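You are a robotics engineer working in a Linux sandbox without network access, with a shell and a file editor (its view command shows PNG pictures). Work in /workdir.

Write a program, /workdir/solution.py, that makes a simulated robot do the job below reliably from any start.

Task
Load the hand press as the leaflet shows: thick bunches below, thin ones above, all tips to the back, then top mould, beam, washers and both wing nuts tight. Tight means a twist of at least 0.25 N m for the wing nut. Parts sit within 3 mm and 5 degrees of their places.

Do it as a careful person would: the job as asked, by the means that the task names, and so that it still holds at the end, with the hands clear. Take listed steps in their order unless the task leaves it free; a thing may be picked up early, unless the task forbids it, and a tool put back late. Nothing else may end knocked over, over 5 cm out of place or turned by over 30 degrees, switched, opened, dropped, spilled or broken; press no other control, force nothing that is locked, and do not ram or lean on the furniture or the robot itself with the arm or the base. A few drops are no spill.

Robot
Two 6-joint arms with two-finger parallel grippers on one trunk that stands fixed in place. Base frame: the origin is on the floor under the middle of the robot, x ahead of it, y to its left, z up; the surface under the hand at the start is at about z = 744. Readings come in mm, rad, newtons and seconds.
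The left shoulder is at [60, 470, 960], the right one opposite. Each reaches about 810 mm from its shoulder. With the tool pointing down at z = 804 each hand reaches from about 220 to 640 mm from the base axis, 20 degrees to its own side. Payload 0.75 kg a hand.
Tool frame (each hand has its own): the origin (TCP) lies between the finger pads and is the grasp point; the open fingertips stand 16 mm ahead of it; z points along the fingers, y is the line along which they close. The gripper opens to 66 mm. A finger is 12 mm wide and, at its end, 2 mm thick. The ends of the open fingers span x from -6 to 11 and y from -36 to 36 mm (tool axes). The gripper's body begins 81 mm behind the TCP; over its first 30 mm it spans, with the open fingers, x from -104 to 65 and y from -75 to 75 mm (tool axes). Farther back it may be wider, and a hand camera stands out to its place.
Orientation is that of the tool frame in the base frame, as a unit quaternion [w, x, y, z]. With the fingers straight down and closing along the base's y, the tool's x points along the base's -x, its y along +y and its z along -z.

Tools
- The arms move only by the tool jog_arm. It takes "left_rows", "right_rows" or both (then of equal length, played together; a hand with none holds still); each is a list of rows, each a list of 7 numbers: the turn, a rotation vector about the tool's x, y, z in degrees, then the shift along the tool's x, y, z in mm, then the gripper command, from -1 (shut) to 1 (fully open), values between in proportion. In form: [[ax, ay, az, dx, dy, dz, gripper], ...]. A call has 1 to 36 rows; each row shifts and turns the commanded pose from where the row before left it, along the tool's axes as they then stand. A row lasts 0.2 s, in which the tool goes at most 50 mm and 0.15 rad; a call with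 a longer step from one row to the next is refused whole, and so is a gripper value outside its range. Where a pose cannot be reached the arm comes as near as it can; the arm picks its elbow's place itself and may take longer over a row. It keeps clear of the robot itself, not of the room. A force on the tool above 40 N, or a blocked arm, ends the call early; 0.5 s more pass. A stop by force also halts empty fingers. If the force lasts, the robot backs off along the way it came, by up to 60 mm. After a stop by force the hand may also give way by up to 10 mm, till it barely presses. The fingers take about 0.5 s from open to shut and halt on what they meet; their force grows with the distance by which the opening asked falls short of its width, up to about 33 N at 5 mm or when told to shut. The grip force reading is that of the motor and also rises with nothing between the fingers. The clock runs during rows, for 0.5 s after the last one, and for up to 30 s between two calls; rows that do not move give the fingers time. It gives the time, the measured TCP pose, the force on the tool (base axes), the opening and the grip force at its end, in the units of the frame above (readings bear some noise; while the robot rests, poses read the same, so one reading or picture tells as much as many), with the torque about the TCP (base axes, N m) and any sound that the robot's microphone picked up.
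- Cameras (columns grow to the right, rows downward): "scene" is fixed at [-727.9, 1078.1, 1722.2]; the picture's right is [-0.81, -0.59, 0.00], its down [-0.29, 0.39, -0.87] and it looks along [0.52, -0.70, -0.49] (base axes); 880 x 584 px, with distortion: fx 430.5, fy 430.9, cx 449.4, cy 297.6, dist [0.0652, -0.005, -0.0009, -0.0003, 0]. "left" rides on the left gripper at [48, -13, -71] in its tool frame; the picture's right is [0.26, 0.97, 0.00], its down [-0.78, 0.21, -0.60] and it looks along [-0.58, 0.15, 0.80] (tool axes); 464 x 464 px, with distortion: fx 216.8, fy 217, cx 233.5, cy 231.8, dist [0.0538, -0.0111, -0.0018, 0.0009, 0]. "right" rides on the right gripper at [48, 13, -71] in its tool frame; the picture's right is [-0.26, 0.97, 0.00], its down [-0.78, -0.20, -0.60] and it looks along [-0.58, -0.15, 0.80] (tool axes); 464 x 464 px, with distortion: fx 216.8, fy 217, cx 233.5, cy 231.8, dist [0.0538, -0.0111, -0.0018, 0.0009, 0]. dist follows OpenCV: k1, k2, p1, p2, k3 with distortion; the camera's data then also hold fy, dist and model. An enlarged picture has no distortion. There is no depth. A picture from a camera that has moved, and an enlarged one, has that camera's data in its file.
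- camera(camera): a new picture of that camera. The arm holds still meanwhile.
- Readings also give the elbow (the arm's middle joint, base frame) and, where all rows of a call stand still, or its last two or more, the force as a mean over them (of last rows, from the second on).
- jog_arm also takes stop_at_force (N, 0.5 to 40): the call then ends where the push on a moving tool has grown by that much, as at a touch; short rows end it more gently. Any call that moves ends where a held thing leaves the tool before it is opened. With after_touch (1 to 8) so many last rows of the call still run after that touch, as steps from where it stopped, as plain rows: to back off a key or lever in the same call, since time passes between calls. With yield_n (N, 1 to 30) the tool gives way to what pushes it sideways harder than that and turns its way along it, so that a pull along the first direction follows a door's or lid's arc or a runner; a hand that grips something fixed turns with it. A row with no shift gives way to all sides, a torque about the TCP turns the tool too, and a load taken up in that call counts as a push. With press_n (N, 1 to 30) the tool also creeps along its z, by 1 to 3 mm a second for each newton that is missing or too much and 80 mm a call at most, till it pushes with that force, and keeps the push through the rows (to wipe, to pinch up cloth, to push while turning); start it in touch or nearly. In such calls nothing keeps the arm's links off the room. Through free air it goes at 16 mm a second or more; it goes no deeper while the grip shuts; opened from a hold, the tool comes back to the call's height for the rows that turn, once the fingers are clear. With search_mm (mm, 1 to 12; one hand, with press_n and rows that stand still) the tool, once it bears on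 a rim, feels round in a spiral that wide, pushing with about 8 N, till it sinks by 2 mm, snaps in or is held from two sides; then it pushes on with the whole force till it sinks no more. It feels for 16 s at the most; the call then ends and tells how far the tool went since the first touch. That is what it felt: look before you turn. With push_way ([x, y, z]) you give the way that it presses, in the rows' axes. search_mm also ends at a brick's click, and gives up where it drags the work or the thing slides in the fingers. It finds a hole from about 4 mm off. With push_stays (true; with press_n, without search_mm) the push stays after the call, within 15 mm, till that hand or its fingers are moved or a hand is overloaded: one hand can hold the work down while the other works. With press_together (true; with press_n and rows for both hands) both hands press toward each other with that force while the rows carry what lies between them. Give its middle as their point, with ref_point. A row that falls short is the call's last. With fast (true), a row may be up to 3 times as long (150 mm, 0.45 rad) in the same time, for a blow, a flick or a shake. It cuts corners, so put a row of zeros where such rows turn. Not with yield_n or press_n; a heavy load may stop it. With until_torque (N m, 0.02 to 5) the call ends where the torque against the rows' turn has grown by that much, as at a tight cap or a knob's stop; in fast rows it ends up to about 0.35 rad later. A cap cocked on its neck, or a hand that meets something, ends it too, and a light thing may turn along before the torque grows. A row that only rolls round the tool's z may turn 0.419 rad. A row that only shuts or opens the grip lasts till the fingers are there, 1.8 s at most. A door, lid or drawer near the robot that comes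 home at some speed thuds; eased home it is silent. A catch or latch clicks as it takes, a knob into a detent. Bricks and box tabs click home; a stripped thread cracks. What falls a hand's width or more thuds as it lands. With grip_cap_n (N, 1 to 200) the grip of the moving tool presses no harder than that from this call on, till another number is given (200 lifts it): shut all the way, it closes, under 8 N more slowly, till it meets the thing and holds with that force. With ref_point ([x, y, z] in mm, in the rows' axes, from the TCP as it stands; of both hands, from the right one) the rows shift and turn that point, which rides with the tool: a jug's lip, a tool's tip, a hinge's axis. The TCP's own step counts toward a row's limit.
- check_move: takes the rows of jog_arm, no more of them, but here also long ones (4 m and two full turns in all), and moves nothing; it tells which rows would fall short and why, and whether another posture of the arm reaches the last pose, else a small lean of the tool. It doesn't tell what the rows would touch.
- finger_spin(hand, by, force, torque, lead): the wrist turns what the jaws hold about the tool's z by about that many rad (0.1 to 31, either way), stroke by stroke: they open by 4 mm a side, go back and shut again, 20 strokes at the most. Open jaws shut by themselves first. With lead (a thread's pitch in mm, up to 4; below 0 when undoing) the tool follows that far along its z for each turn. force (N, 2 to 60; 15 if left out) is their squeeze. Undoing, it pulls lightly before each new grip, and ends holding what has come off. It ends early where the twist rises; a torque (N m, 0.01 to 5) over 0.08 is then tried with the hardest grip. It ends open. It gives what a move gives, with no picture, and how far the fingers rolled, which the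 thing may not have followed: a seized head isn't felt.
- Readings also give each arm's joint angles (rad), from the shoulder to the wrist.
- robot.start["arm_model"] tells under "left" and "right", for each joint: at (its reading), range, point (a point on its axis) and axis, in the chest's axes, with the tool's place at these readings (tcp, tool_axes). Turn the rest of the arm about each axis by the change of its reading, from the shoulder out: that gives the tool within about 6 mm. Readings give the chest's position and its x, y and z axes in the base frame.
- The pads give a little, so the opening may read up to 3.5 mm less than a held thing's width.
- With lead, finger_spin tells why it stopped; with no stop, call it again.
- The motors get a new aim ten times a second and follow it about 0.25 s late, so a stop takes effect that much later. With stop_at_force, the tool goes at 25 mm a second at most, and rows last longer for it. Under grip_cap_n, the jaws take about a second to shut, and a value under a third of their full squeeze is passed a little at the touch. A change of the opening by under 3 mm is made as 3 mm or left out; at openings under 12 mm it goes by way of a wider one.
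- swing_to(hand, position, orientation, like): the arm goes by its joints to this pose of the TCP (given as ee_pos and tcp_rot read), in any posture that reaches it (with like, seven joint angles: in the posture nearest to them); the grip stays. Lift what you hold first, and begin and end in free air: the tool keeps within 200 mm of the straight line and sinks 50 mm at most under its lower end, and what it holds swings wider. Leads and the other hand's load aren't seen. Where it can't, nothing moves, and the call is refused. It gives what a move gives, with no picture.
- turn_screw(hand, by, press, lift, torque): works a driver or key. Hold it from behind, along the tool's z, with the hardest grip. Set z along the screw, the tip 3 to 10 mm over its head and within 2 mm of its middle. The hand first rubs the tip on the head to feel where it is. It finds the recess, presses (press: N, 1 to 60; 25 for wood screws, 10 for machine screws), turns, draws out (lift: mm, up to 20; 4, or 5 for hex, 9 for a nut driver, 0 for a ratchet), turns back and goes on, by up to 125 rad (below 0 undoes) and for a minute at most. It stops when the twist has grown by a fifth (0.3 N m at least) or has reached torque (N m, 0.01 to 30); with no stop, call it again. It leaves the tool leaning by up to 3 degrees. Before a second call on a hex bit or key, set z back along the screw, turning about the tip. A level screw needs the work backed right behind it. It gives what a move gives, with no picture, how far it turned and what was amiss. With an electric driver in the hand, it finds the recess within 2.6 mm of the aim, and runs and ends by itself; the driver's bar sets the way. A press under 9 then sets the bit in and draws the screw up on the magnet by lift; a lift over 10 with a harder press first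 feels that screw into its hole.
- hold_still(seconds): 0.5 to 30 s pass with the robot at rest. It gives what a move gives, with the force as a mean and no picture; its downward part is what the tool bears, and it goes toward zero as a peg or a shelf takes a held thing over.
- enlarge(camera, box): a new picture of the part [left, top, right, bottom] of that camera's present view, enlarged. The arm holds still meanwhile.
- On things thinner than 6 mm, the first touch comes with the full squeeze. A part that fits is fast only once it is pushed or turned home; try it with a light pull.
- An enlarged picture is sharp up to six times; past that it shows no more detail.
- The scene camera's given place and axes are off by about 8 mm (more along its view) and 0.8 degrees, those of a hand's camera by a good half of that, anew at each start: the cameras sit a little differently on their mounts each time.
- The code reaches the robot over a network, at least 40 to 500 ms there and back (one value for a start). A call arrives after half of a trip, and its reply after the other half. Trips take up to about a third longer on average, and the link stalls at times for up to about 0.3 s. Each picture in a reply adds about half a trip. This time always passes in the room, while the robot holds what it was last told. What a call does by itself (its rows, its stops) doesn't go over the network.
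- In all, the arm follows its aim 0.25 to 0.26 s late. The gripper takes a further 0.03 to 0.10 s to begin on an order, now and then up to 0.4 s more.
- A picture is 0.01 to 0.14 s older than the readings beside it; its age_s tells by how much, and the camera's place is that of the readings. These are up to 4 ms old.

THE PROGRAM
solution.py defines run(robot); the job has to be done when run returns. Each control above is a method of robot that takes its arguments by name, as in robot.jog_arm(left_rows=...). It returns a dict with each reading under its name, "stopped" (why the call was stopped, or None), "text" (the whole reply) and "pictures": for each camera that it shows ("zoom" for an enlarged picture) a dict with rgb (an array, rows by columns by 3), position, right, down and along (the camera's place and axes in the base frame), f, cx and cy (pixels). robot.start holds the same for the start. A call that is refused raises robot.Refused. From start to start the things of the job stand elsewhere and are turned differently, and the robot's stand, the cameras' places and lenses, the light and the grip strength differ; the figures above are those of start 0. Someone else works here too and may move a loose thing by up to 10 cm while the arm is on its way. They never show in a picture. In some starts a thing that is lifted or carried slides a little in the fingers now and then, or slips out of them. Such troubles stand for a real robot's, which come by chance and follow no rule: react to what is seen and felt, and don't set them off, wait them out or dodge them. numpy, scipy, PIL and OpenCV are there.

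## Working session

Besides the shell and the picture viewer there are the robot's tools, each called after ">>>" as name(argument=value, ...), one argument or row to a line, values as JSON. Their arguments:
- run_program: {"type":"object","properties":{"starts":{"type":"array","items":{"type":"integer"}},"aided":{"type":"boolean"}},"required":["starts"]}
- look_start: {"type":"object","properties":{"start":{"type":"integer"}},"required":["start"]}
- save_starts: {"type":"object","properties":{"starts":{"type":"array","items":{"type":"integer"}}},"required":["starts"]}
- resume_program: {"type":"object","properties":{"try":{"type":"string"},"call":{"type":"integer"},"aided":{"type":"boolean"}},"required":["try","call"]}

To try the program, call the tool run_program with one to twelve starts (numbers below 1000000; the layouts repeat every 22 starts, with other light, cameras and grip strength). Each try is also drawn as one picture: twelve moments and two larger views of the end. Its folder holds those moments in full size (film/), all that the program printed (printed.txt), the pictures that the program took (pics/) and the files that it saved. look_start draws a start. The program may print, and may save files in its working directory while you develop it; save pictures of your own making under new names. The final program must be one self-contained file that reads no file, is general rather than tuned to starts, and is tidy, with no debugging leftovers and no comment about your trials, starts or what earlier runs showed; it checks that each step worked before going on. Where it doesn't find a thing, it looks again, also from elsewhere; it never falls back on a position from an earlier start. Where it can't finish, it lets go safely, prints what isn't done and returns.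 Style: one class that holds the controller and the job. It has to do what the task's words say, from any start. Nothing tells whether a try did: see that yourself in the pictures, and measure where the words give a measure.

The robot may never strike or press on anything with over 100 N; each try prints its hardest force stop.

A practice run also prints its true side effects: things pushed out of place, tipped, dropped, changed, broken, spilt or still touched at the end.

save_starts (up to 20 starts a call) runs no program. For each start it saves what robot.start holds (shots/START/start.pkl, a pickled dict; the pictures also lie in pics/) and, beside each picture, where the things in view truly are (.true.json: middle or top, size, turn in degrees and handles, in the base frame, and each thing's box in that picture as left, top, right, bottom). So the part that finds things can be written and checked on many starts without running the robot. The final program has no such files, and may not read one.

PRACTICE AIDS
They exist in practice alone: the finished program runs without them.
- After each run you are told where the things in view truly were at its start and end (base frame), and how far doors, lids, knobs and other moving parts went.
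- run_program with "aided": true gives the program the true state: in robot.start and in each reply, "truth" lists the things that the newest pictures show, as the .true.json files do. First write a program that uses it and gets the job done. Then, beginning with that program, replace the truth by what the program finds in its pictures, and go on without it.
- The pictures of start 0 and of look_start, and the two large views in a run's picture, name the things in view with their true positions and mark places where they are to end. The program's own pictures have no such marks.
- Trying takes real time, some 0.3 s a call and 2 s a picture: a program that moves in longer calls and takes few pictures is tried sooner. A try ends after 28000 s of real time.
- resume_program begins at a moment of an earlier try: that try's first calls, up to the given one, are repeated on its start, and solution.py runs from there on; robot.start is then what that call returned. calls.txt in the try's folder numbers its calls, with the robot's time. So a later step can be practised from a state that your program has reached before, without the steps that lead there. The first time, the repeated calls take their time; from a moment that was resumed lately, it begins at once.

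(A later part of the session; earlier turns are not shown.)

```bash
cd /workdir/dev; cat parts/40_fit.py parts/45_find.py
```

```text
    # ------------------------------------------------------------------ fitting edges

    @staticmethod
    def hidden(points, eye, solids):
        """Which points are hidden from the eye by one of the solids."""
        hidden = np.zeros(len(points), bool)
        for body in solids:
            near = points @ body.planes[:, :3].T + body.planes[:, 3] + 0.4
            far = body.planes[:, :3] @ eye + body.planes[:, 3] + 0.4
            doubtful = ~np.any((near > 0) & (far > 0), 1)
            if doubtful.any():
                near = near[doubtful]
                share = near / (near - far + 1e-9)
                hidden[doubtful] |= np.where(near > 0, share, 0).max(1) < np.where(far > 0, share, 1).min(1)
        return hidden

    def shown_edges(self, view, thing, pose):
        """The edge samples that a view can show: their places, pixels and outward normals."""
        edges = thing.shape.edges
        points = apply(pose, edges[:, :3])
        along, walls = edges[:, 3:6] @ pose[:3, :3].T, edges[:, 6:9] @ pose[:3, :3].T
        to_eye = view.pose[:3, 3] - points
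        points = points + edges[:, 9:] * unit(np.cross(along, to_eye))
        pixels = self.project(view, points)
        normals = unit(self.project(view, points + 0.1 * along) - pixels)[:, ::-1] * [-1, 1]
        face = np.sum(to_eye * walls, 1) <= 0
        wall = np.sum(to_eye * np.cross(walls, along), 1) > 0
        width = np.abs(np.sum((self.project(view, points + walls) - pixels) * normals, 1))
        normals[~face] *= -1
        shown = (face ^ wall) | (face & wall & (width > 3.5 * view.blur) & (not thing.matt))
        shown &= sample(view.free, pixels[None], cv2.INTER_NEAREST)[0] > 0
        shown[shown] = ~self.hidden(points[shown], view.pose[:3, 3], view.blockers
                                    + placed(thing.shape.solids, pose) + thing.screens)
        return points[shown], pixels[shown], normals[shown]

    def probe(self, view, thing, pose, reach):
        """The picture's contrast across each shown edge, and how the edge moves with the pose."""
        points, pixels, normals = self.shown_edges(view, thing, pose)
        if len(points) < 6:
            return None
        scale = view.focal[0] / np.median((points - view.pose[:3, 3]) @ view.pose[:3, 2])
        span = max(2 * view.blur, reach * scale)
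        steps = np.arange(-span - 3 * view.blur, span + 3.1 * view.blur, 0.5 * view.blur)
        line = pixels[:, None] + steps[:, None] * normals[:, None]
        aside = 2 * view.blur * normals[:, None, ::-1] * [-1, 1]
        profile = np.abs(sum(sample(view.light, line + k * aside, cv2.INTER_CUBIC) for k in (-1, 0, 1))) / 3
        shade = 128 * profile / np.sqrt(profile.mean(1, keepdims=True) + 0.01)
        change, trust = shade[:, 6:-3] - shade[:, 3:-6], sample(view.free, line[:, 4:-5]).astype(float)
        if thing.matt:
            tint = np.log(profile + 0.001) @ thing.shape.tint / 2
            inner, outer, own = tint[:, :-9], tint[:, 9:], np.percentile(tint[:, steps < 0], 80)
            trust *= np.clip((inner - outer) / 0.35, 0, 1) * np.clip(2 - (own - inner) / 0.35, 0, 1)
            change = 3 * change - 2 * change.mean(2, keepdims=True)
        shifts = self.project(view, points[:, None] + 0.1 * np.eye(3)) - pixels[:, None]
        slopes = 10 * np.sum(shifts * normals[:, None], 2)
        return Record(rise=norm(change), trust=trust, steps=(steps[9:] + steps[:-9]) / 2, span=span, scale=scale,
                      slopes=np.hstack([slopes, np.cross(points - pose[:3, 3], slopes)]))

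    @staticmethod
    def nearest_edges(probe):
        """How far from each sample the picture has an edge, and whether it has one."""
        rise, steps, inner, trust = probe.rise, probe.steps, probe.rise[:, 1:-1], probe.trust[:, 1:-1]
        peaks = (inner >= rise[:, :-2]) & (inner >= rise[:, 2:]) & (inner > 9) & (trust > 0.3)
        best = 1 + np.argmax(peaks * trust * np.sqrt(inner) * np.exp(-(steps[1:-1] / probe.span) ** 2 / 2), 1)
        before, top, after = (rise[np.arange(len(best)), best + k] for k in (-1, 0, 1))
        fine = (steps[1] - steps[0]) / 2 * (before - after) / np.minimum(before - 2 * top + after, -1e-3)
        return np.where(peaks.any(1), steps[best] + fine, 0), peaks.any(1)

    def search(self, thing, pose, views, spread, reach=20):
        """The step from a rough pose, in units of its spread, after which most edges meet contrast."""
        probes = [probe for view in views if (probe := self.probe(view, thing, pose, reach))]
        if not probes:
            return np.zeros(6)
        steps, dice = np.linspace(-reach, reach, 81), np.random.default_rng(0)
        merit = np.array([np.interp(steps * p.scale, p.steps, row) for p in probes
                          for row in p.trust / (1 + (25 / (p.rise + 1e-3)) ** 2)])
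        chosen = dice.permutation(len(merit))[:600]
        merit, slopes = merit[chosen], np.vstack([p.slopes / p.scale for p in probes])[chosen] @ spread * 40 / reach
        best = np.zeros((1, 6))
        for share in (1, 0.5, 0.25, 0.12, 0.06):
            tries = dice.normal(best[dice.integers(len(best), size=700)], share)
            soft = cv2.GaussianBlur(merit, (0, 1), 3 * share) - 0.5 * cv2.GaussianBlur(merit, (0, 1), 10)
            columns = np.clip(tries @ slopes.T + 40.5, 0, 80).astype(int)
            best = tries[np.argsort(-soft[np.arange(len(soft)), columns].sum(1))[:15]]
        return best[0]

    def edge_terms(self, view, thing, pose, reach):
        """The normal equations that one view gives for a thing's pose, and how many edges it met."""
        probe = self.probe(view, thing, pose, reach)
        if not probe:
            return Record(stiff=np.zeros((6, 6)), pull=np.zeros(6), met=0, shown=0)
        miss, found = self.nearest_edges(probe)
        weight = found / (1 + (2.5 * miss / probe.span) ** 2) / (0.5 + 0.2 * probe.scale) ** 2
        return Record(stiff=probe.slopes.T * weight @ probe.slopes, pull=probe.slopes.T * weight @ miss,
                      met=np.sum(found & (np.abs(miss) < probe.span / 2)), shown=len(miss))

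    def fit(self, thing, pose, views, spread, reaches=(3, 2, 1, 1), first=np.zeros(6)):
        """Moves a pose till a thing's edges lie on those in the views.

        `spread` says how far the pose may be off. The result holds the pose, the share of the
        shown edges that were met, their number, and the covariance of the pose.
        """
        state = np.r_[first, np.zeros(6 * len(views))]
        for reach in reaches:
            stiff, pull, met, shown = np.eye(len(state)), -state, 0, 0
            for k, view in enumerate(views):
                link = spread @ np.eye(6, len(state))
                ray = pose[:3, 3] - view.pose[:3, 3]
                link[:, 6 * k + 6:6 * k + 12] = lever(ray) * VIEW_SPREAD
                link[:3, 6 * k + 6:6 * k + 9] += RANGE_SPREAD * np.outer(ray, unit(ray))
                terms = self.edge_terms(view, thing, moved(pose, *np.split(link @ state, 2)), reach)
                stiff, pull = stiff + link.T @ terms.stiff @ link, pull + link.T @ terms.pull
                met, shown = met + terms.met, shown + terms.shown
            state += np.linalg.solve(stiff, pull)
        return Record(pose=moved(pose, *np.split(spread @ state[:6], 2)), share=met / max(shown, 1), met=met,
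                      merit=met - 2 * (shown - met), doubt=spread @ np.linalg.inv(stiff)[:6, :6] @ spread.T)

    def anchor(self, view):
        """Lines a view up on the press and what is stacked on it."""
        spread, start, state = 4 * VIEW_SPREAD, view.pose, np.zeros(6)
        stack = [thing for thing in self.of_kind(*LAYERS) if thing.done]
        for thing in stack:
            thing.screens = self.obstacles([thing])
        for reach in (3, 2, 1, 1):
            stiff, pull = np.diag(spread ** -2), -state / spread ** 2
            for thing in stack:
                terms = self.edge_terms(view, thing, thing.pose, reach)
                link = -lever(thing.pose[:3, 3] - start[:3, 3])
                stiff, pull = stiff + link.T @ terms.stiff @ link, pull + link.T @ terms.pull
            state += np.linalg.solve(stiff, pull)
            view.pose = moved(start, *np.split(state, 2))

    def best_fit(self, thing, poses, views, spread, reach=12):
        """The best fit at or near any of some rough poses."""
        starts = [(poses[0], np.zeros(6)), *((pose, self.search(thing, pose, views, spread, reach)) for pose in poses)]
        return max((self.fit(thing, pose, views, spread, first=first) for pose, first in starts), key=lambda fit: fit.merit)

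    # ------------------------------------------------------------------ finding things

    def top_view(self, views, places):
        """The colours of a grid of places in the views that are nearest to them."""
        tones, weights = 1e-6 * tone(MAT), 1e-6
        for view in views:
            pixels = self.project(view, places)
            weight = (sample(view.free, pixels, cv2.INTER_NEAREST)
                      * (300 / norm(places - view.pose[:3, 3])) ** 10)[..., None]
            tones, weights = tones + weight * tone(sample(view.rgb, pixels)), weights + weight
        return np.float32(np.exp(tones / weights) - 8)

    @staticmethod
    def match_patches(shape, places, colours, foot):
        """The pose at which a flat thing's coloured patches best match a top view."""
        step = places[0, 1, 0] - places[0, 0, 0]
        reach = int((np.hypot(*shape.patches[0][1:3]) + 20) / step)
        window = step * grid((-reach,) * 2, (reach + 1,) * 2, 1, 0)[..., :2]
        grey = colours.mean(2, keepdims=True)
        padded = cv2.copyMakeBorder(colours - 0.6 * grey, *[reach] * 4, cv2.BORDER_REPLICATE)
        padded += np.random.default_rng(0).normal(0, 4, padded.shape).astype(np.float32)
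        found, upright = [], shape is SHAPES["leaflet"]
        for yaw in np.radians(np.arange(-120, -56, 4) if upright else np.arange(-180, 0, 4)):
            local = window @ rot_z(yaw)[:2, :2]
            model, mask = np.full((*window.shape[:2], 3), MAT, np.float32), np.zeros(window.shape[:2], bool)
            for x, half_x, half_y, colour in shape.patches:
                outside = (np.abs(local - (x, 0)) - (half_x, half_y)).max(2)
                model += np.clip(0.5 - outside / step, 0, 1)[..., None] * (colour - model)
                mask |= outside < 16
            if upright:
                mask &= local[..., 1] < 0
            model -= 0.6 * model.mean(2, keepdims=True)
            scores = cv2.matchTemplate(padded, model, cv2.TM_CCOEFF_NORMED, mask=mask.astype(np.uint8))
            _, score, _, (column, row) = cv2.minMaxLoc(scores)
            found.append((score, frame([*places[row, column, :2], foot], rot_z(yaw))))
        return max(found, key=lambda f: f[0])[1]

    def ground(self, places, things, margin=0):
        """The height of the table, or of the highest of these things, at each place."""
        heights = np.full(places.shape[:-1], self.table)
        for thing in things:
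            flat = inverse(level(thing.pose, 0))
            local = apply(flat, places)[..., :2]
            for body in placed(thing.shape.solids, flat @ thing.pose):
                low, high = body.corners.min(0), body.corners.max(0)
                under = np.all((local > low[:2] - margin) & (local < high[:2] + margin), -1)
                heights[under] = np.maximum(heights[under], high[2])
        return heights

    def grounded(self, shape, pose):
        """The pose, raised out of the table if it has been measured too low."""
        return moved(pose, max(self.table - np.percentile(apply(pose, shape.skin)[:, 2], 5), 0) * Z)

    def of_kind(self, *kinds):
        return [thing for thing in self.things if thing.kind in kinds]

    def on_bench(self, places, margin=0):
        """Which places lie over the bench to which the press is bolted."""
        return np.all(np.abs(apply(inverse(self.press.pose), places)[..., :2]) + margin < BENCH, -1)

    def bench_grid(self, step, middle=np.zeros(3), span=np.inf):
        """A grid just over the bench, or over its part round a place."""
        corners = apply(self.press.pose, box(0, *BENCH, 1).corners)
        return grid(np.maximum(corners.min(0) - 30, middle - span), np.minimum(corners.max(0) + 30, middle + span),
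                    step, self.table + 10)

    def find_flat(self, thing, views, places):
        """Finds a large flat thing in a top view from which the known ones are painted out."""
        others = [other for other in self.of_kind(*FLAT) if other is not thing]
        colours = self.top_view(views, places)
        colours[self.ground(places, others, 4) > self.table] = MAT
        pose = self.match_patches(thing.shape, places, colours, self.table)
        return self.best_fit(thing, [pose], views, leeway(ROUGH), 20)

    @staticmethod
    def spots(shape, places, colours, open_, count):
        """The level poses at which a top view best shows a blot of a small thing's size and tint."""
        step, (radius, half) = places[0, 1, 0] - places[0, 0, 0], shape.spot
        reach, tint = int((half + 10) / step), tone(colours) @ np.float32(shape.tint)
        window = step * grid((-reach,) * 2, (reach + 1,) * 2, 1, 0)[..., :2]
        yaws, scores = np.radians(np.arange(0, 180, 5 if half > radius else 180)), []
        for yaw in yaws:
            local = window @ rot_z(yaw)[:2, :2]
            outside = norm(np.maximum(np.abs(local) - (0, half - radius), 0)) - radius
            quarters = [np.all(local * signs >= 0, 2) for signs in product((1, -1), repeat=2)]
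            parts = [(quarter & (outside < -1), quarter & (outside > 1) & (outside < 8)) for quarter in quarters]
            contrasts = [cv2.filter2D(tint, -1, inner / inner.sum() - ring / ring.sum()) for inner, ring in parts]
            scores.append((np.mean(contrasts, 0) + np.min(contrasts, 0)) / 2)
        best, turn, found = np.max(scores, 0) * open_, yaws[np.argmax(scores, 0)], []
        while len(found) < count and best.max() > 0.15:
            cell = np.unravel_index(best.argmax(), best.shape)
            pose = frame(places[cell], rot_z(turn[cell]))
            found.append((best[cell], pose))
            best[np.all(np.abs(apply(inverse(pose), places)[..., :2]) < (1.7 * radius, half + 10), 2)] = 0
        return found

    def nearest_views(self, views, place, count=5):
        """The views that show a place largest."""
        showing = [view for view in views
                   if sample(view.free, self.project(view, [[place]]), cv2.INTER_NEAREST).any()]
        return sorted(showing, key=lambda view: norm(view.pose[:3, 3] - place) / view.focal[0])[:count]

    def likeness(self, thing, pose, views):
        """How well, from 0 to 1, the colour that views show at a pose suits a thing."""
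        points = apply(pose, 0.8 * thing.shape.skin + 0.2 * thing.shape.middle)
        pixels = [self.project(view, [points]) for view in views]
        colours = [sample(view.rgb, at)[sample(view.free, at) > 0] for view, at in zip(views, pixels)]
        return alike(tone(np.vstack([*colours, MAT])).mean(0), thing.shape)

    def find_small(self, thing, views, places, count):
        """Fits of a small thing to its likeliest spots that no other thing takes up, the best first."""
        shape, fits, others = thing.shape, [], [other for other in self.things if other is not thing]
        below = [other for other in others if other.kind in shape.lies_on]
        beside = [other for other in others if other not in below]
        places = np.dstack([places[..., :2], self.ground(places, below, -6) + 9])
        colours = self.top_view(views, places)
        open_ = (self.on_bench(places) * (self.ground(places, beside, shape.spot[0] - 4) == self.table)
                 * cv2.dilate(alike(tone(colours), shape), np.ones((9, 9))))
        thing.screens = self.obstacles([thing, *self.of_kind("rack", "board")])
        for score, spot in self.spots(shape, places, colours, open_, count + 12):
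            near, heights = self.nearest_views(views, spot[:3, 3]), self.ground(apply(spot, shape.skin), below)
            if not near or sum(fit.worth > min(0.24, 0.25 * score) for fit in fits) >= count:
                continue
            spot = level(spot, np.minimum(heights, np.median(heights) + 12).mean())
            fit = self.best_fit(thing, spot @ shape.rests, near, leeway(shape.loose, spot))
            fit.worth = (score * fit.share * self.likeness(thing, fit.pose, near)
                         * fit.met / len(shape.edges) / len(near))
            fit.pose = self.grounded(shape, fit.pose)
            fits = self.distinct(thing, sorted([*fits, fit], key=lambda fit: -fit.worth))
        return fits

    def distinct(self, thing, fits):
        """The fits that are neither another known thing nor the same as an earlier fit."""
        taken, kept = [other.middle for other in self.of_kind(*SMALL) if other is not thing], []
        for fit in fits:
            if all(distance(thing.shape.solids[0], apply(inverse(fit.pose), place))[0] > 3 for place in taken):
                taken.append(apply(fit.pose, thing.shape.middle))
                kept.append(fit)
        return kept
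```

```bash
cd /workdir/dev; cat parts/50_plan.py parts/60_survey.py parts/70_grasp.py
```

```text
    # ------------------------------------------------------------------ keeping clear

    def obstacles(self, skip=()):
        return [body for thing in self.things if thing not in skip
                for body in placed(thing.shape.solids, thing.pose)]

    def surroundings(self, hand):
        """All that an arm has to keep clear of."""
        return self.obstacles([self.arms[hand].held]) + self.arm_solids(OTHER[hand])

    @staticmethod
    def clearance(points, obstacles, enough=40.0):
        """How near the points come to the obstacles."""
        gaps = ([body.bounds for body in obstacles] - np.r_[points.max(0), -points.min(0)]).max(1)
        for k in np.argsort(gaps):
            if gaps[k] > max(enough, 0):
                break
            enough = min(enough, distance(obstacles[k], points).min())
        return enough

    @staticmethod
    def hand_solids(tool, opening):
        return [*placed([FINGER], tool @ frame(Y * opening / 2)),
                *placed([FINGER], tool @ frame(-Y * opening / 2, np.diag([1, -1, 1]))), *placed(PALM, tool)]

    @staticmethod
    def fingers(opening):
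        finger = FINGER_SKIN + Y * opening / 2
        return np.vstack([finger, finger * [1, -1, 1]])

    def arm_solids(self, hand):
        _, points, axes = self.chain(hand, self.arms[hand].q)
        along = unit(points[3] - points[2])
        forearm = frame(points[2], np.column_stack([np.cross(axes[2], along), axes[2], along]))
        return self.hand_solids(self.tool(hand), self.opening(hand)) + placed([FOREARM_SOLID], forearm)

    def arm_room(self, hand, q, opening, obstacles):
        """The free room round an arm. Its bulky parts need more of it than its fingers."""
        tool = self.tool_at(hand, q)
        read, joints, _ = self.chain(hand, q)
        fingers, palm = apply(tool, self.fingers(opening)), apply(tool, PALM_SKIN)
        return min(self.clearance(fingers, obstacles), 3 * (fingers[:, 2].min() - self.table),
                   self.clearance(palm, obstacles) - 4, palm[:, 2].min() - self.table - 4,
                   distance(PLATFORM, apply(read, np.vstack([PALM_SKIN, self.fingers(opening)]))).min(),
                   self.clearance(np.linspace(*joints[2:4], 7), obstacles, 90) - 50,
                   norm(palm[:, :2] - joints[0, :2]).min() - 85)

    def travel_room(self, hand, q, obstacles):
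        """The free room round an arm and what it holds."""
        arm = self.arms[hand]
        least = self.arm_room(hand, q, max(arm.grip, self.opening(hand)), obstacles)
        if arm.held:
            load = apply(self.tool_at(hand, q) @ arm.hold, arm.held.shape.skin)
            least = min(least, self.clearance(load, [*obstacles, PLATFORM]), load[:, 2].min() - self.table)
        return least

    def raised(self, hand, q, rise):
        """Joint angles with the tool that much higher, drawn in where the reach needs it."""
        tool = self.tool_at(hand, q)
        inward = unit((self.arms[hand].shoulder - tool[:3, 3]) * [1, 1, 0])
        for draw in (0, 0.25, 0.5, 1):
            higher = self.solve(hand, moved(tool, rise * (Z + draw * inward)), q[4])
            if higher is not None and np.abs(higher - q).max() < 1.2:
                return higher
        return q

    def exits(self, hand, q):
        """Postures by way of which an arm may leave this one: raised, backed off or drawn in."""
        tool = self.tool_at(hand, q)
        ways = unit(np.array([self.arms[hand].shoulder - tool[:3, 3], -tool[:3, 2], -X]) * [1, 1, 0])
        shifts = [up * Z + back for up in (15, 55, 110, 180) for back in (0 * Z, *(55 * ways), *(130 * ways))]
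        exits = self.solve_all(hand, np.array([moved(tool, shift) for shift in shifts]), q[4])
        return exits[np.abs(exits - q).max(1) < 1.6]

    def route(self, hand, goal):
        """A short path through free air to these joint angles, slower where it is tight."""
        start, obstacles = self.arms[hand].q, self.surroundings(hand)
        ends = [(self.chain(hand, q)[0], self.travel_room(hand, q, obstacles)) for q in (start, goal)]
        folded = [np.r_[q[0], -0.3, bend, q[3:]] for q in np.linspace(start, goal, 3) for bend in (1.2, 1.8)]
        stops = np.vstack([start, goal, self.exits(hand, start), self.exits(hand, goal), folded])

        def spare(q, care):
            tool = self.chain(hand, q)[0]
            return self.travel_room(hand, q, obstacles) - min(25 * care, *(
                min(room - 2, 0.7 * room) + 0.15 * care * norm(gap(end, tool) * np.repeat([1, 50], 3)) for end, room in ends))

        for care in (1, 0.3):
            lengths = 0.1 + norm((stops - stops[:, None]) * (1, 1, 0.7, 0.4, 0.4, 0.3))
            lengths[:, [spare(q, care) < 0 for q in stops]] = np.inf
            while (before := dijkstra(lengths, indices=0, return_predecessors=True)[1])[1] >= 0:
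                path, k = [], 1
                while k and all(spare(q, care) >= 0 for q in np.linspace(
                        stops[before[k]], stops[k], 2 * self.row_count(hand, stops[before[k]], stops[k]) + 1)):
                    path, k = self.joint_line(hand, stops[before[k]], stops[k]) + path, before[k]
                if not k:
                    return [q for a, b in zip([start, *path], path) for q in np.linspace(
                        a, b, 3 if self.travel_room(hand, (a + b) / 2, obstacles) < 20 else 2)[1:]]
                lengths[before[k], k] = np.inf
        raise Trouble("no free way for the arm")

    def travel(self, hand, goal):
        self.persist(hand, lambda: self.route(hand, goal), rest=1)

    def lift(self, hand):
        arm = self.arms[hand]
        goal = self.raised(hand, arm.q, HOVER)
        self.persist(hand, lambda: self.joint_line(hand, arm.q, goal), rest=1)

    def nearer_hand(self, place):
        return min(HANDS, key=lambda hand: norm(self.arms[hand].shoulder - place))

    def parked(self, hand):
        return np.abs(self.arms[hand].q - PARKED)[:5].max() < 0.1

    def park(self, hand):
        """Takes an arm out of the other one's way."""
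        if not self.parked(hand):
            self.travel(hand, np.r_[PARKED[:5], np.clip(self.arms[hand].q[5], -1.5, 1.5)])

    def face(self, hand, target, range_, side=Z, near=None):
        """Turns a hand's camera on a place, as nearly from the given side as it can."""
        arm, obstacles = self.arms[hand], self.surroundings(hand)
        fars = np.array([1, 1.25, 1.6, 2.1])
        poses = np.vstack([frame(target) @ LOOKS @ frame((0.24 * far - 48, 0, 71 - far)) for far in range_ * fars])
        q = self.solve_all(hand, poses, 1)
        cost = (5 * norm(unit((poses @ self.mount(hand))[:, :3, 3] - target) - unit(side))
                + 3 * np.repeat(fars, len(LOOKS)) + 0.3 * self.strain(hand, q)
                + 0.3 * np.abs(q - (arm.q if near is None else near)).sum(1))
        arm.grip = OPEN
        for k in np.argsort(cost)[:np.isfinite(cost).sum()]:
            if self.travel_room(hand, q[k], obstacles) > 30:
                return self.travel(hand, q[k])
        raise Trouble("no place to look from")

    # ------------------------------------------------------------------ the survey

    def look_round(self):
        """Pictures of the whole table from both hands."""
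        views = []
        for hand in HANDS if self.things else ():
            self.park(hand)
            self.arms[hand].grip = OPEN
        for x, y, z, bearing, lean, roll in SURVEY:
            goals = {hand: self.solve(hand, frame((x, y * side, z), pointing(
                *np.radians([bearing * side, lean, roll * side])))) for hand, side in SIDE.items()}
            count = max(self.row_count(hand, self.arms[hand].q, goals[hand]) for hand in HANDS)
            self.follow({hand: self.joint_line(hand, self.arms[hand].q, goals[hand], count)
                         for hand in HANDS}, rest=2)
            views += [self.look(hand) for hand in HANDS]
        return views

    def take_stock(self, views):
        seen = self.sightings(views)
        self.calibrate(views, seen, np.repeat([20, 8, 3, 1, 0.6], 5))
        for view in views:
            view.free = self.past_fingers(view)
        for kind in LAYERS:
            thing = Thing(kind, None)
            pose = self.find_flat(thing, views, grid(*REACH, 5, self.table + 22)).pose
            if not self.things:
                self.table = pose[2, 3]
            thing.pose = level(pose, self.table)
            self.things.append(thing)
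        self.calibrate(views, seen, [0.6] * 6, self.things)
        self.middle, self.press, self.top, self.beam = self.things
        self.press.done = True
        for kind in ("leaflet", "board", "rack", "rack"):
            places = self.bench_grid(6)
            if kind == "leaflet":
                places = grid((0, -400), (500, 400), 6, 6) + self.press.pose[:3, 3]
            thing = Thing(kind, None)
            thing.pose = level(self.find_flat(thing, views, places).pose, self.table)
            self.things.append(thing)
        self.middle.pose = self.right_way_round(self.middle, self.middle.pose, views)
        for kind, count in SMALL.items():
            fits = self.find_small(Thing(kind, None), views, self.bench_grid(2.5), count)
            self.things += [Thing(kind, fit.pose) for fit in fits[:count]]

    def right_way_round(self, thing, pose, views):
        """A mould's pose, told from its half turn by the grooves' tips or by the word on its front."""
        def lettering(pose):
            shades = tone(self.top_view(views, apply(pose, grid((24, -65), (62, -40), 1, 18))))
            return shades[13:].mean() - shades[:9].mean()

        def tips(pose):
            return self.fit(thing, pose, self.nearest_views(views, pose[:3, 3]), leeway(ROUGH) / 5, (1, 1)).share

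        return max(pose @ turns(Z, (0, 180)), key=lettering if thing.kind == "top mould" else tips)

    # ------------------------------------------------------------------ planning grasps

    def strain(self, hand, q):
        """How awkward postures are: near a joint's limit, stretched out, or with a straight wrist."""
        low, high = self.arms[hand].limits.T
        margins = np.c_[q - low, high - q, q[:, 2] - 0.36, np.abs(q[:, 4]) - 0.15] - 0.01
        strain = np.sum(20 * np.exp(-margins / 0.06), 1) + 4 * np.maximum(1.1 - q[:, 2], 0) ** 2
        return np.where(margins.min(1) > 0, strain, np.inf)

    def on_rods(self, shape, pose):
        """Whether a thing at this pose has a rod in or under its hole."""
        return any(norm(np.abs(apply(inverse(self.press.pose) @ pose, hole)[:2]) - (ROD_X[1], 0)) < 5 for hole in shape.holes)

    def threaded(self, thing):
        """Whether a thing hangs on the rods by all its holes."""
        holes = apply(inverse(self.press.pose) @ thing.pose, thing.shape.holes)
        return len(holes) and np.all((norm(np.abs(holes[:, :2]) - (ROD_X[1], 0)) < 4) & (holes[:, 2] < ROD_TOP - 0.5))

    def station(self, shape, pose, goal=False, cost=0.0):
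        """A pose of a thing, with the cost of coming down on it by each hand, hold, twin and wrist bend."""
        rise = max(HOVER, self.on_rods(shape, pose) * (self.table + ROD_TOP + 15 - pose[2, 3]))
        poses = pose @ (turns(Z, range(0, 360, 10)) if goal and len(shape.holes) == 1 else shape.twins)
        tools, drop = poses @ np.array([hold.pose for hold in shape.holds])[:, None], goal * shape.drop
        upright = (tools[..., 2, 2] < -0.3) & (np.abs(tools[..., 2, 1]) < 0.65)
        costs, tools = np.full((2, *upright.shape, 2), np.inf), tools[upright]
        for (h, hand), (f, flex) in product(enumerate(HANDS), enumerate((1, -1))) if len(tools) else ():
            q, over = (self.solve_all(hand, frame(up * Z) @ tools, flex) for up in (min(drop, 6), rise))
            costs[h, ..., f][upright] = np.where(np.abs(over - q).max(1) < 1.2, 20 * tools[:, 2, 1] ** 2
                                                 + np.maximum(self.strain(hand, q), self.strain(hand, over)), np.inf)
        costs += cost + CRAMP + np.array([hold.cost for hold in shape.holds])[:, None, None]
        return Record(poses=poses, goal=goal, rise=rise, drop=drop, costs=costs.reshape(2 * len(shape.holds), -1), ways={})

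    def check_way(self, shape, station, grip, option, obstacles):
        """Adds to the cost of one way down to a station what its lack of room comes to."""
        hand, hold = HANDS[grip // len(shape.holds)], shape.holds[grip % len(shape.holds)]
        pose, flex = station.poses[option // 2], (1, -1)[option % 2]
        over, room = self.solve(hand, moved(pose @ hold.pose, station.rise * Z), flex), -np.inf
        for drop in range(0, station.drop + 1, 2):
            q = self.solve(hand, moved(pose @ hold.pose, (drop + hold.sink) * Z), flex)
            if q is not None:
                room = self.arm_room(hand, q, hold.wide, obstacles)
                if room > 0.5 or room < drop - station.drop - 2:
                    break
        if room > -BITE and q is not None:
            room = min(room, *(self.arm_room(hand, k, hold.wide, obstacles) for k in ((q + over) / 2, over)))
        station.costs[grip, option] += 6 / (room + BITE) + 0.3 * drop - CRAMP if room > -BITE else np.inf
        station.ways[grip, option] = Record(hand=hand, hold=hold, pose=pose, over=over, drop=drop, rise=station.rise, goal=station.goal)

    def cheapest(self, thing, stations, limit):
        """The first pick and put of the cheapest chain of moves from the first station to the last."""
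        obstacles, last = self.obstacles([thing]), len(stations) - 1
        least = np.array([station.costs.min(1) for station in stations])
        while True:
            spent, legs = np.r_[0, np.full(last, np.inf)], [[] for _ in stations]
            for _ in range(3):
                holding = spent[:, None] + least
                arriving = holding.min(0) + least + REGRASP
                grips, origins = arriving.argmin(1), holding.argmin(0)
                legs = [legs[origins[grip]] + [(origins[grip], grip), (k, grip)]
                        if arriving[k, grip] < spent[k] else legs[k] for k, grip in enumerate(grips)]
                spent = np.minimum(spent, arriving.min(1))
            if spent[last] > limit:
                return None
            steps = [(k, grip, stations[k].costs[grip].argmin()) for k, grip in legs[last]]
            if all((grip, option) in stations[k].ways for k, grip, option in steps):
                pick, put = (stations[k].ways[grip, option] for k, grip, option in steps[:2])
                return Record(pick=pick, put=put, cost=spent[last])
            for k, grip, option in steps:
                if (grip, option) not in stations[k].ways:
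                    self.check_way(thing.shape, stations[k], grip, option, obstacles)
                    least[k, grip] = stations[k].costs[grip].min()

    def resting_places(self, thing):
        """Stations at which a thing can be laid down to be taken anew: free grooves, and free places on the bench."""
        shape, obstacles, stations = thing.shape, self.obstacles([thing]), []
        if thing.kind in BUNCHES and not self.middle.done:
            others = self.obstacles([thing, self.middle])
            poses = [self.middle.pose @ frame((x, 0, 31)) @ turn for x in GROOVE_X for turn in turns(Z, (0, 180))]
            stations = [self.station(shape, pose) for pose in poses if self.clearance(apply(pose, shape.skin), others) > 5]
        outline, places = shape.skin[::1 + len(shape.skin) // 300], self.bench_grid(20).reshape(-1, 3)[:, :2]
        places = np.vstack([thing.pose[:2, 3], places[self.on_bench(np.c_[places, 0 * places[:, 0]], 40)]])
        for hub, tilt, yaw in product((thing.pose[:2, 3], *HUBS), shape.tilts, range(0, 1 if thing.kind == "washer" else 360, 30)):
            turn = self.press.pose[:3, :3] @ rot_z(np.radians(yaw)) @ rot_x(tilt)
            height = self.table - (shape.skin @ turn[2]).min()
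            poses = (frame((*place, height), turn) for place in places[np.argsort(norm(places - hub))[:80]])
            free = (pose for pose in poses if self.clearance(apply(pose, outline), obstacles, 15) > 14
                    and self.on_bench(apply(pose, outline), 10).all())
            stations += [self.station(shape, pose, cost=2) for pose in islice(free, 1)]
        return stations

    def plan(self, thing, goal):
        """The next pick and put that bring a thing towards a goal, by way of resting places if need be."""
        ends = [self.station(thing.shape, thing.pose), self.station(thing.shape, goal, True)]
        return (self.cheapest(thing, ends, 3 * REGRASP)
                or self.cheapest(thing, [ends[0], *self.resting_places(thing), ends[1]], 15 * REGRASP))
```

```bash
cd /workdir/dev; cat parts/75_handle.py
```

```text
    # ------------------------------------------------------------------ handling things

    def refit(self, thing, views, poses=None, spread=None):
        """The fit of a thing at or near the pose that it is taken to have."""
        for view in views:
            self.anchor(view)
        thing.screens = self.obstacles([thing, *self.of_kind("rack", "board")])
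        spread = leeway(thing.shape.loose, thing.pose) if spread is None else spread
        return self.best_fit(thing, [thing.pose] if poses is None else poses, views, spread)

    def close_up(self, hand, thing, side=Z, near=None):
        """An enlarged picture of a thing from close by."""
        self.face(hand, thing.middle, 120 + thing.shape.size, side, near)
        return self.zoom(hand, apply(thing.pose, thing.shape.skin), 14)

    def close_ups(self, hand, thing, near):
        """Pictures of a thing from close by: from two sides if it is too small to be judged from one."""
        if thing.kind in LAYERS:
            return [self.close_up(hand, thing, Z, near)]
        across = thing.pose[:3, 1] if thing.kind in BUNCHES else self.arms[hand].shoulder - thing.middle + Y
        across = unit(np.cross(across, Z))
        across *= np.sign(across @ (self.arms[hand].shoulder - thing.middle))
        first = self.close_up(hand, thing, Z - 0.45 * across, near)
        return [first, self.close_up(hand, thing, unit(first.pose[:3, 3] - thing.middle) + 0.9 * across, near)]

    def inspect(self, hand, thing, near=None):
        """Measures a thing from close by, after seeking it if it is not where it was. Gives the views."""
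        missed = []
        while len(missed) < 4:
            views, flat = self.close_ups(hand, thing, near), level(thing.pose, thing.pose[2, 3])
            if thing.kind in LAYERS and self.on_rods(thing.shape, flat):
                fit = self.refit(thing, views, [moved(flat, -fall * Z) for fall in range(0, 110, 12)], leeway(THREADED, flat))
            else:
                fit = self.refit(thing, views, [thing.pose, *(flat @ turns(Z, (0, 180) if thing.kind in BUNCHES else (0,)))])
            self.say('inspect', thing.kind, fit.share, fit.met, gap(thing.pose, fit.pose)[:3], np.sqrt(np.diag(fit.doubt))[2], np.degrees(np.arccos(np.prod([unit(v.pose[:3, 3] - thing.middle) for v in views], 0).sum().clip(-1, 1))))  #DBG
            if self.convincing(thing, fit, 0.3 * len(views)):
                thing.pose = self.right_way_round(thing, fit.pose, views) if "mould" in thing.kind else self.grounded(thing.shape, fit.pose)
                return views
            missed.append(thing.pose[:3, 3])
            self.seek(hand, thing, missed)
        raise Trouble(f"the {thing.kind} is nowhere to be seen")

    @staticmethod
    def convincing(thing, fit, part=0.3):
        return fit.share > 0.62 and fit.met > part * len(thing.shape.edges)

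    def seek(self, hand, thing, missed):
        """Looks for a thing, first round where it was and then all over, but not where it has been missed."""
        if len(missed) == 1:
            self.face(hand, thing.middle, 230 + thing.shape.size)
            views, span = [self.look(hand)], 170 + thing.shape.size
        else:
            views, span = self.look_round(), np.inf
        if thing.kind in FLAT:
            thing.pose = self.find_flat(thing, views, self.bench_grid(5, thing.middle, span) + 12 * Z).pose
            return
        for fit in self.find_small(thing, views, self.bench_grid(2, thing.middle, span), 1):
            if fit.worth > 0.08 and all(norm(fit.pose[:3, 3] - place) > 10 for place in missed[1:]):
                thing.pose = fit.pose
                return

    def grasp(self, thing, way, views):
        hand, hold, arm = way.hand, way.hold, self.arms[way.hand]
        arm.way, arm.grip, thing.pose = way, hold.wide, way.pose
        self.travel(hand, way.over)
        view = self.look(hand)
        spread = leeway(thing.shape.loose, thing.pose) / 2
        fit = self.fit(thing, thing.pose, [view], spread)
        self.say('hover', fit.share, fit.met, gap(thing.pose, fit.pose)[:3], np.degrees(np.arcsin(self.tool(hand)[2, :2])))  #DBG
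        if not self.convincing(thing, fit, 0.1):
            raise Trouble(f"the {thing.kind} has moved")
        thing.pose = self.fit(thing, fit.pose, [*views, view], spread).pose
        grasp = thing.pose @ hold.pose
        self.settle(hand, moved(grasp, 16 * unit(Z - grasp[2, 1] * grasp[:3, 1])), 1.5, 4)
        self.settle(hand, moved(grasp, hold.sink * Z), 1.2, 1, 3)
        if hold.sink:
            self.glide(hand, grasp, 3, free=False)
        self.say('at grasp', gap(grasp, self.tool(hand)))  #DBG
        self.set_grip(hand, 0, 1, grip_cap_n=thing.shape.squeeze)
        self.say('shut', self.opening(hand), self.reading[hand + '_grasp_force'])  #DBG
        if abs(self.opening(hand) - hold.width + 1) > 3.5:
            raise Trouble(f"the fingers missed the {thing.kind}")
        arm.held, arm.load, thing.matt = thing, thing.shape.weight, thing.kind in BUNCHES
        arm.hold = moved(inverse(hold.pose), (inverse(self.tool(hand)) @ grasp)[:3, 3] * (1, 0, 1))

    def feel_hold(self, hand):
        """Measures where a hand holds its thing, which may have slid in the fingers."""
        arm, thing = self.arms[hand], self.arms[hand].held
        views = [self.zoom(eye, apply(thing.pose, thing.shape.skin), 18) for eye in HANDS]
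        if not self.still_holds(hand):
            raise Trouble(f"the {thing.kind} has slipped out")
        tool = self.tool(hand)
        fit = self.refit(thing, views, spread=lever(thing.pose[:3, 3] - tool[:3, 3]) @ leeway(thing.shape.slide, tool))
        self.say('hold', fit.share, fit.met, mm(gap(arm.hold, inverse(tool) @ fit.pose)), mm(np.sqrt(np.diag(fit.doubt))))  #DBG
        thing.pose, arm.hold = fit.pose, inverse(tool) @ fit.pose

    def lower(self, way, height, step=5.0, forward=0.0):
        """Takes a held thing to a height on its rods, and tells how far it has stayed above that."""
        arm, goal = self.arms[way.hand], level(way.pose, self.table + height)
        self.glide(way.hand, moved(goal, -forward * self.press.pose[:3, 1]) @ inverse(arm.hold), step, free=False, rest=1)
        self.say('lower', height, mm(gap(level(way.pose, self.table), arm.held.pose)), self.reading[way.hand + '_wrist_force'])  #DBG
        return arm.held.pose[2, 3] - goal[2, 3]

    def watch(self, hand):
        """Turns the other hand's camera on a held thing, from the side that the holding hand cannot judge."""
        thing, other, across = self.arms[hand].held, OTHER[hand], self.tool(hand)[:3, 1]
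        across = across * np.sign(across @ (self.arms[other].shoulder - thing.middle))
        self.face(other, thing.middle, 170 + thing.shape.size, across + (1 if thing.kind in BUNCHES else 0.6) * Z)

    def find_rods(self, way):
        """Brings the holes of a held thing over the rods and sets them lightly on the tips."""
        hand, arm, thing = way.hand, self.arms[way.hand], self.arms[way.hand].held
        top = level(way.pose, self.table + ROD_TOP)
        self.watch(hand)
        for attempt in range(10):
            self.feel_hold(hand)
            aside = rot_z(2.4 * attempt) @ X * (attempt > 3)
            self.settle(hand, moved(top, aside + 7 * Z) @ inverse(arm.hold), 3, 10, 1)
            self.settle(hand, moved(top, aside + 3 * Z) @ inverse(arm.hold), 0.6, 1.5, 8)
            self.say('over', mm(gap(top, thing.pose)))  #DBG
            short = self.lower(way, ROD_TOP - 4, 2)
            if thing.kind == "wing nut":
                self.feel_hold(hand)
                self.say('tip', mm(gap(top, thing.pose)))  #DBG
                if thing.pose[2, 3] < top[2, 3] - 1.3:
                    return
            elif short < 2.5 or self.lower(way, ROD_TOP - 7, 2) < 3.5:
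                return
            self.settle(hand, moved(top, 8 * Z) @ inverse(arm.hold), 1.5, 3)
        raise Trouble(f"the {thing.kind} does not go onto the rods")

    def slide_down(self, way):
        """Slides a held thing down the rods, and shakes it where it catches.

        A mould is drawn to the front on the way, so that it clears the bunches' blunt ends.
        """
        thing, seat = self.arms[way.hand].held, way.pose[2, 3] - self.table
        if thing.kind not in LAYERS:
            self.lower(way, seat + 6)
            return
        stages = [(ROD_STEP + 5, 0), (ROD_STEP - 8.5 + way.drop, 0), (seat + 16, 0), (seat - 2.5 + way.drop, 2.5 * ("mould" in thing.kind))]
        for height, forward in stages:
            for attempt in range(5):
                if thing.pose[2, 3] < self.table + height + 1 or self.lower(way, height, 4, forward) < 4.5:
                    break
                self.bear(way.hand, SHAKE * (1 + attempt / 4))
                self.say('shaken')  #DBG

    def lay_in(self, way):
        """Lowers a bunch into its groove, blunt end first, and draws that end up to the groove's."""
        hand, arm = way.hand, self.arms[way.hand]
        self.watch(hand)
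        self.feel_hold(hand)
        side, back = self.press.pose[:3, :2].T
        tool = moved(way.pose @ inverse(arm.hold), way.drop * Z, 0.05 * side)
        self.settle(hand, moved(tool, 3 * back + 9 * Z), 1.5, 4)
        self.settle(hand, moved(tool, 3 * back), 1.2, 1, 3)
        self.glide(hand, moved(tool, -2.5 * back), 2, free=False, rest=1)

    def put(self, way):
        hand, arm, thing = way.hand, self.arms[way.hand], self.arms[way.hand].held
        self.travel(hand, way.over)
        if not way.goal:
            self.settle(hand, moved(way.pose @ inverse(arm.hold), 8 * Z), 2, 4)
            self.settle(hand, way.pose @ inverse(arm.hold), 2, 1.2, 2)
        elif thing.kind in BUNCHES:
            self.lay_in(way)
        elif thing.kind == "wing nut":
            self.start_nut(way)
        else:
            self.find_rods(way)
            self.slide_down(way)
        self.release(way)

    def release(self, way):
        arm = self.arms[way.hand]
        self.say('at put', way.drop, mm(gap(way.pose, arm.held.pose)), np.degrees(np.arcsin(self.tool(way.hand)[2, :2])))  #DBG
        arm.held.pose, arm.held, arm.load = way.pose, None, 0.0
        self.set_grip(way.hand, way.hold.wide, 1, grip_cap_n=200)
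        self.glide(way.hand, moved(self.tool(way.hand), (HOVER - 8 - way.drop) * Z), 12)

    def let_go(self, hand):
        """Lays back whatever a hand still holds, unless it is on the rods, and lifts the hand clear."""
        arm, thing = self.arms[hand], self.arms[hand].held
        if thing:
            caught = self.on_rods(thing.shape, thing.pose) and thing.pose[2, 3] < self.table + ROD_TOP
            if self.still_holds(hand) and not caught:
                return self.put(arm.way)
            arm.held, arm.load = None, 0.0
            if not caught:
                below = self.ground(thing.middle[None], [other for other in self.things if other is not thing])
                thing.pose = moved(thing.pose, (below - apply(thing.pose, thing.shape.skin)[:, 2].min()) * Z)
        if arm.grip == 0:
            self.set_grip(hand, arm.way.hold.wide, 1, grip_cap_n=200)
            self.lift(hand)
```

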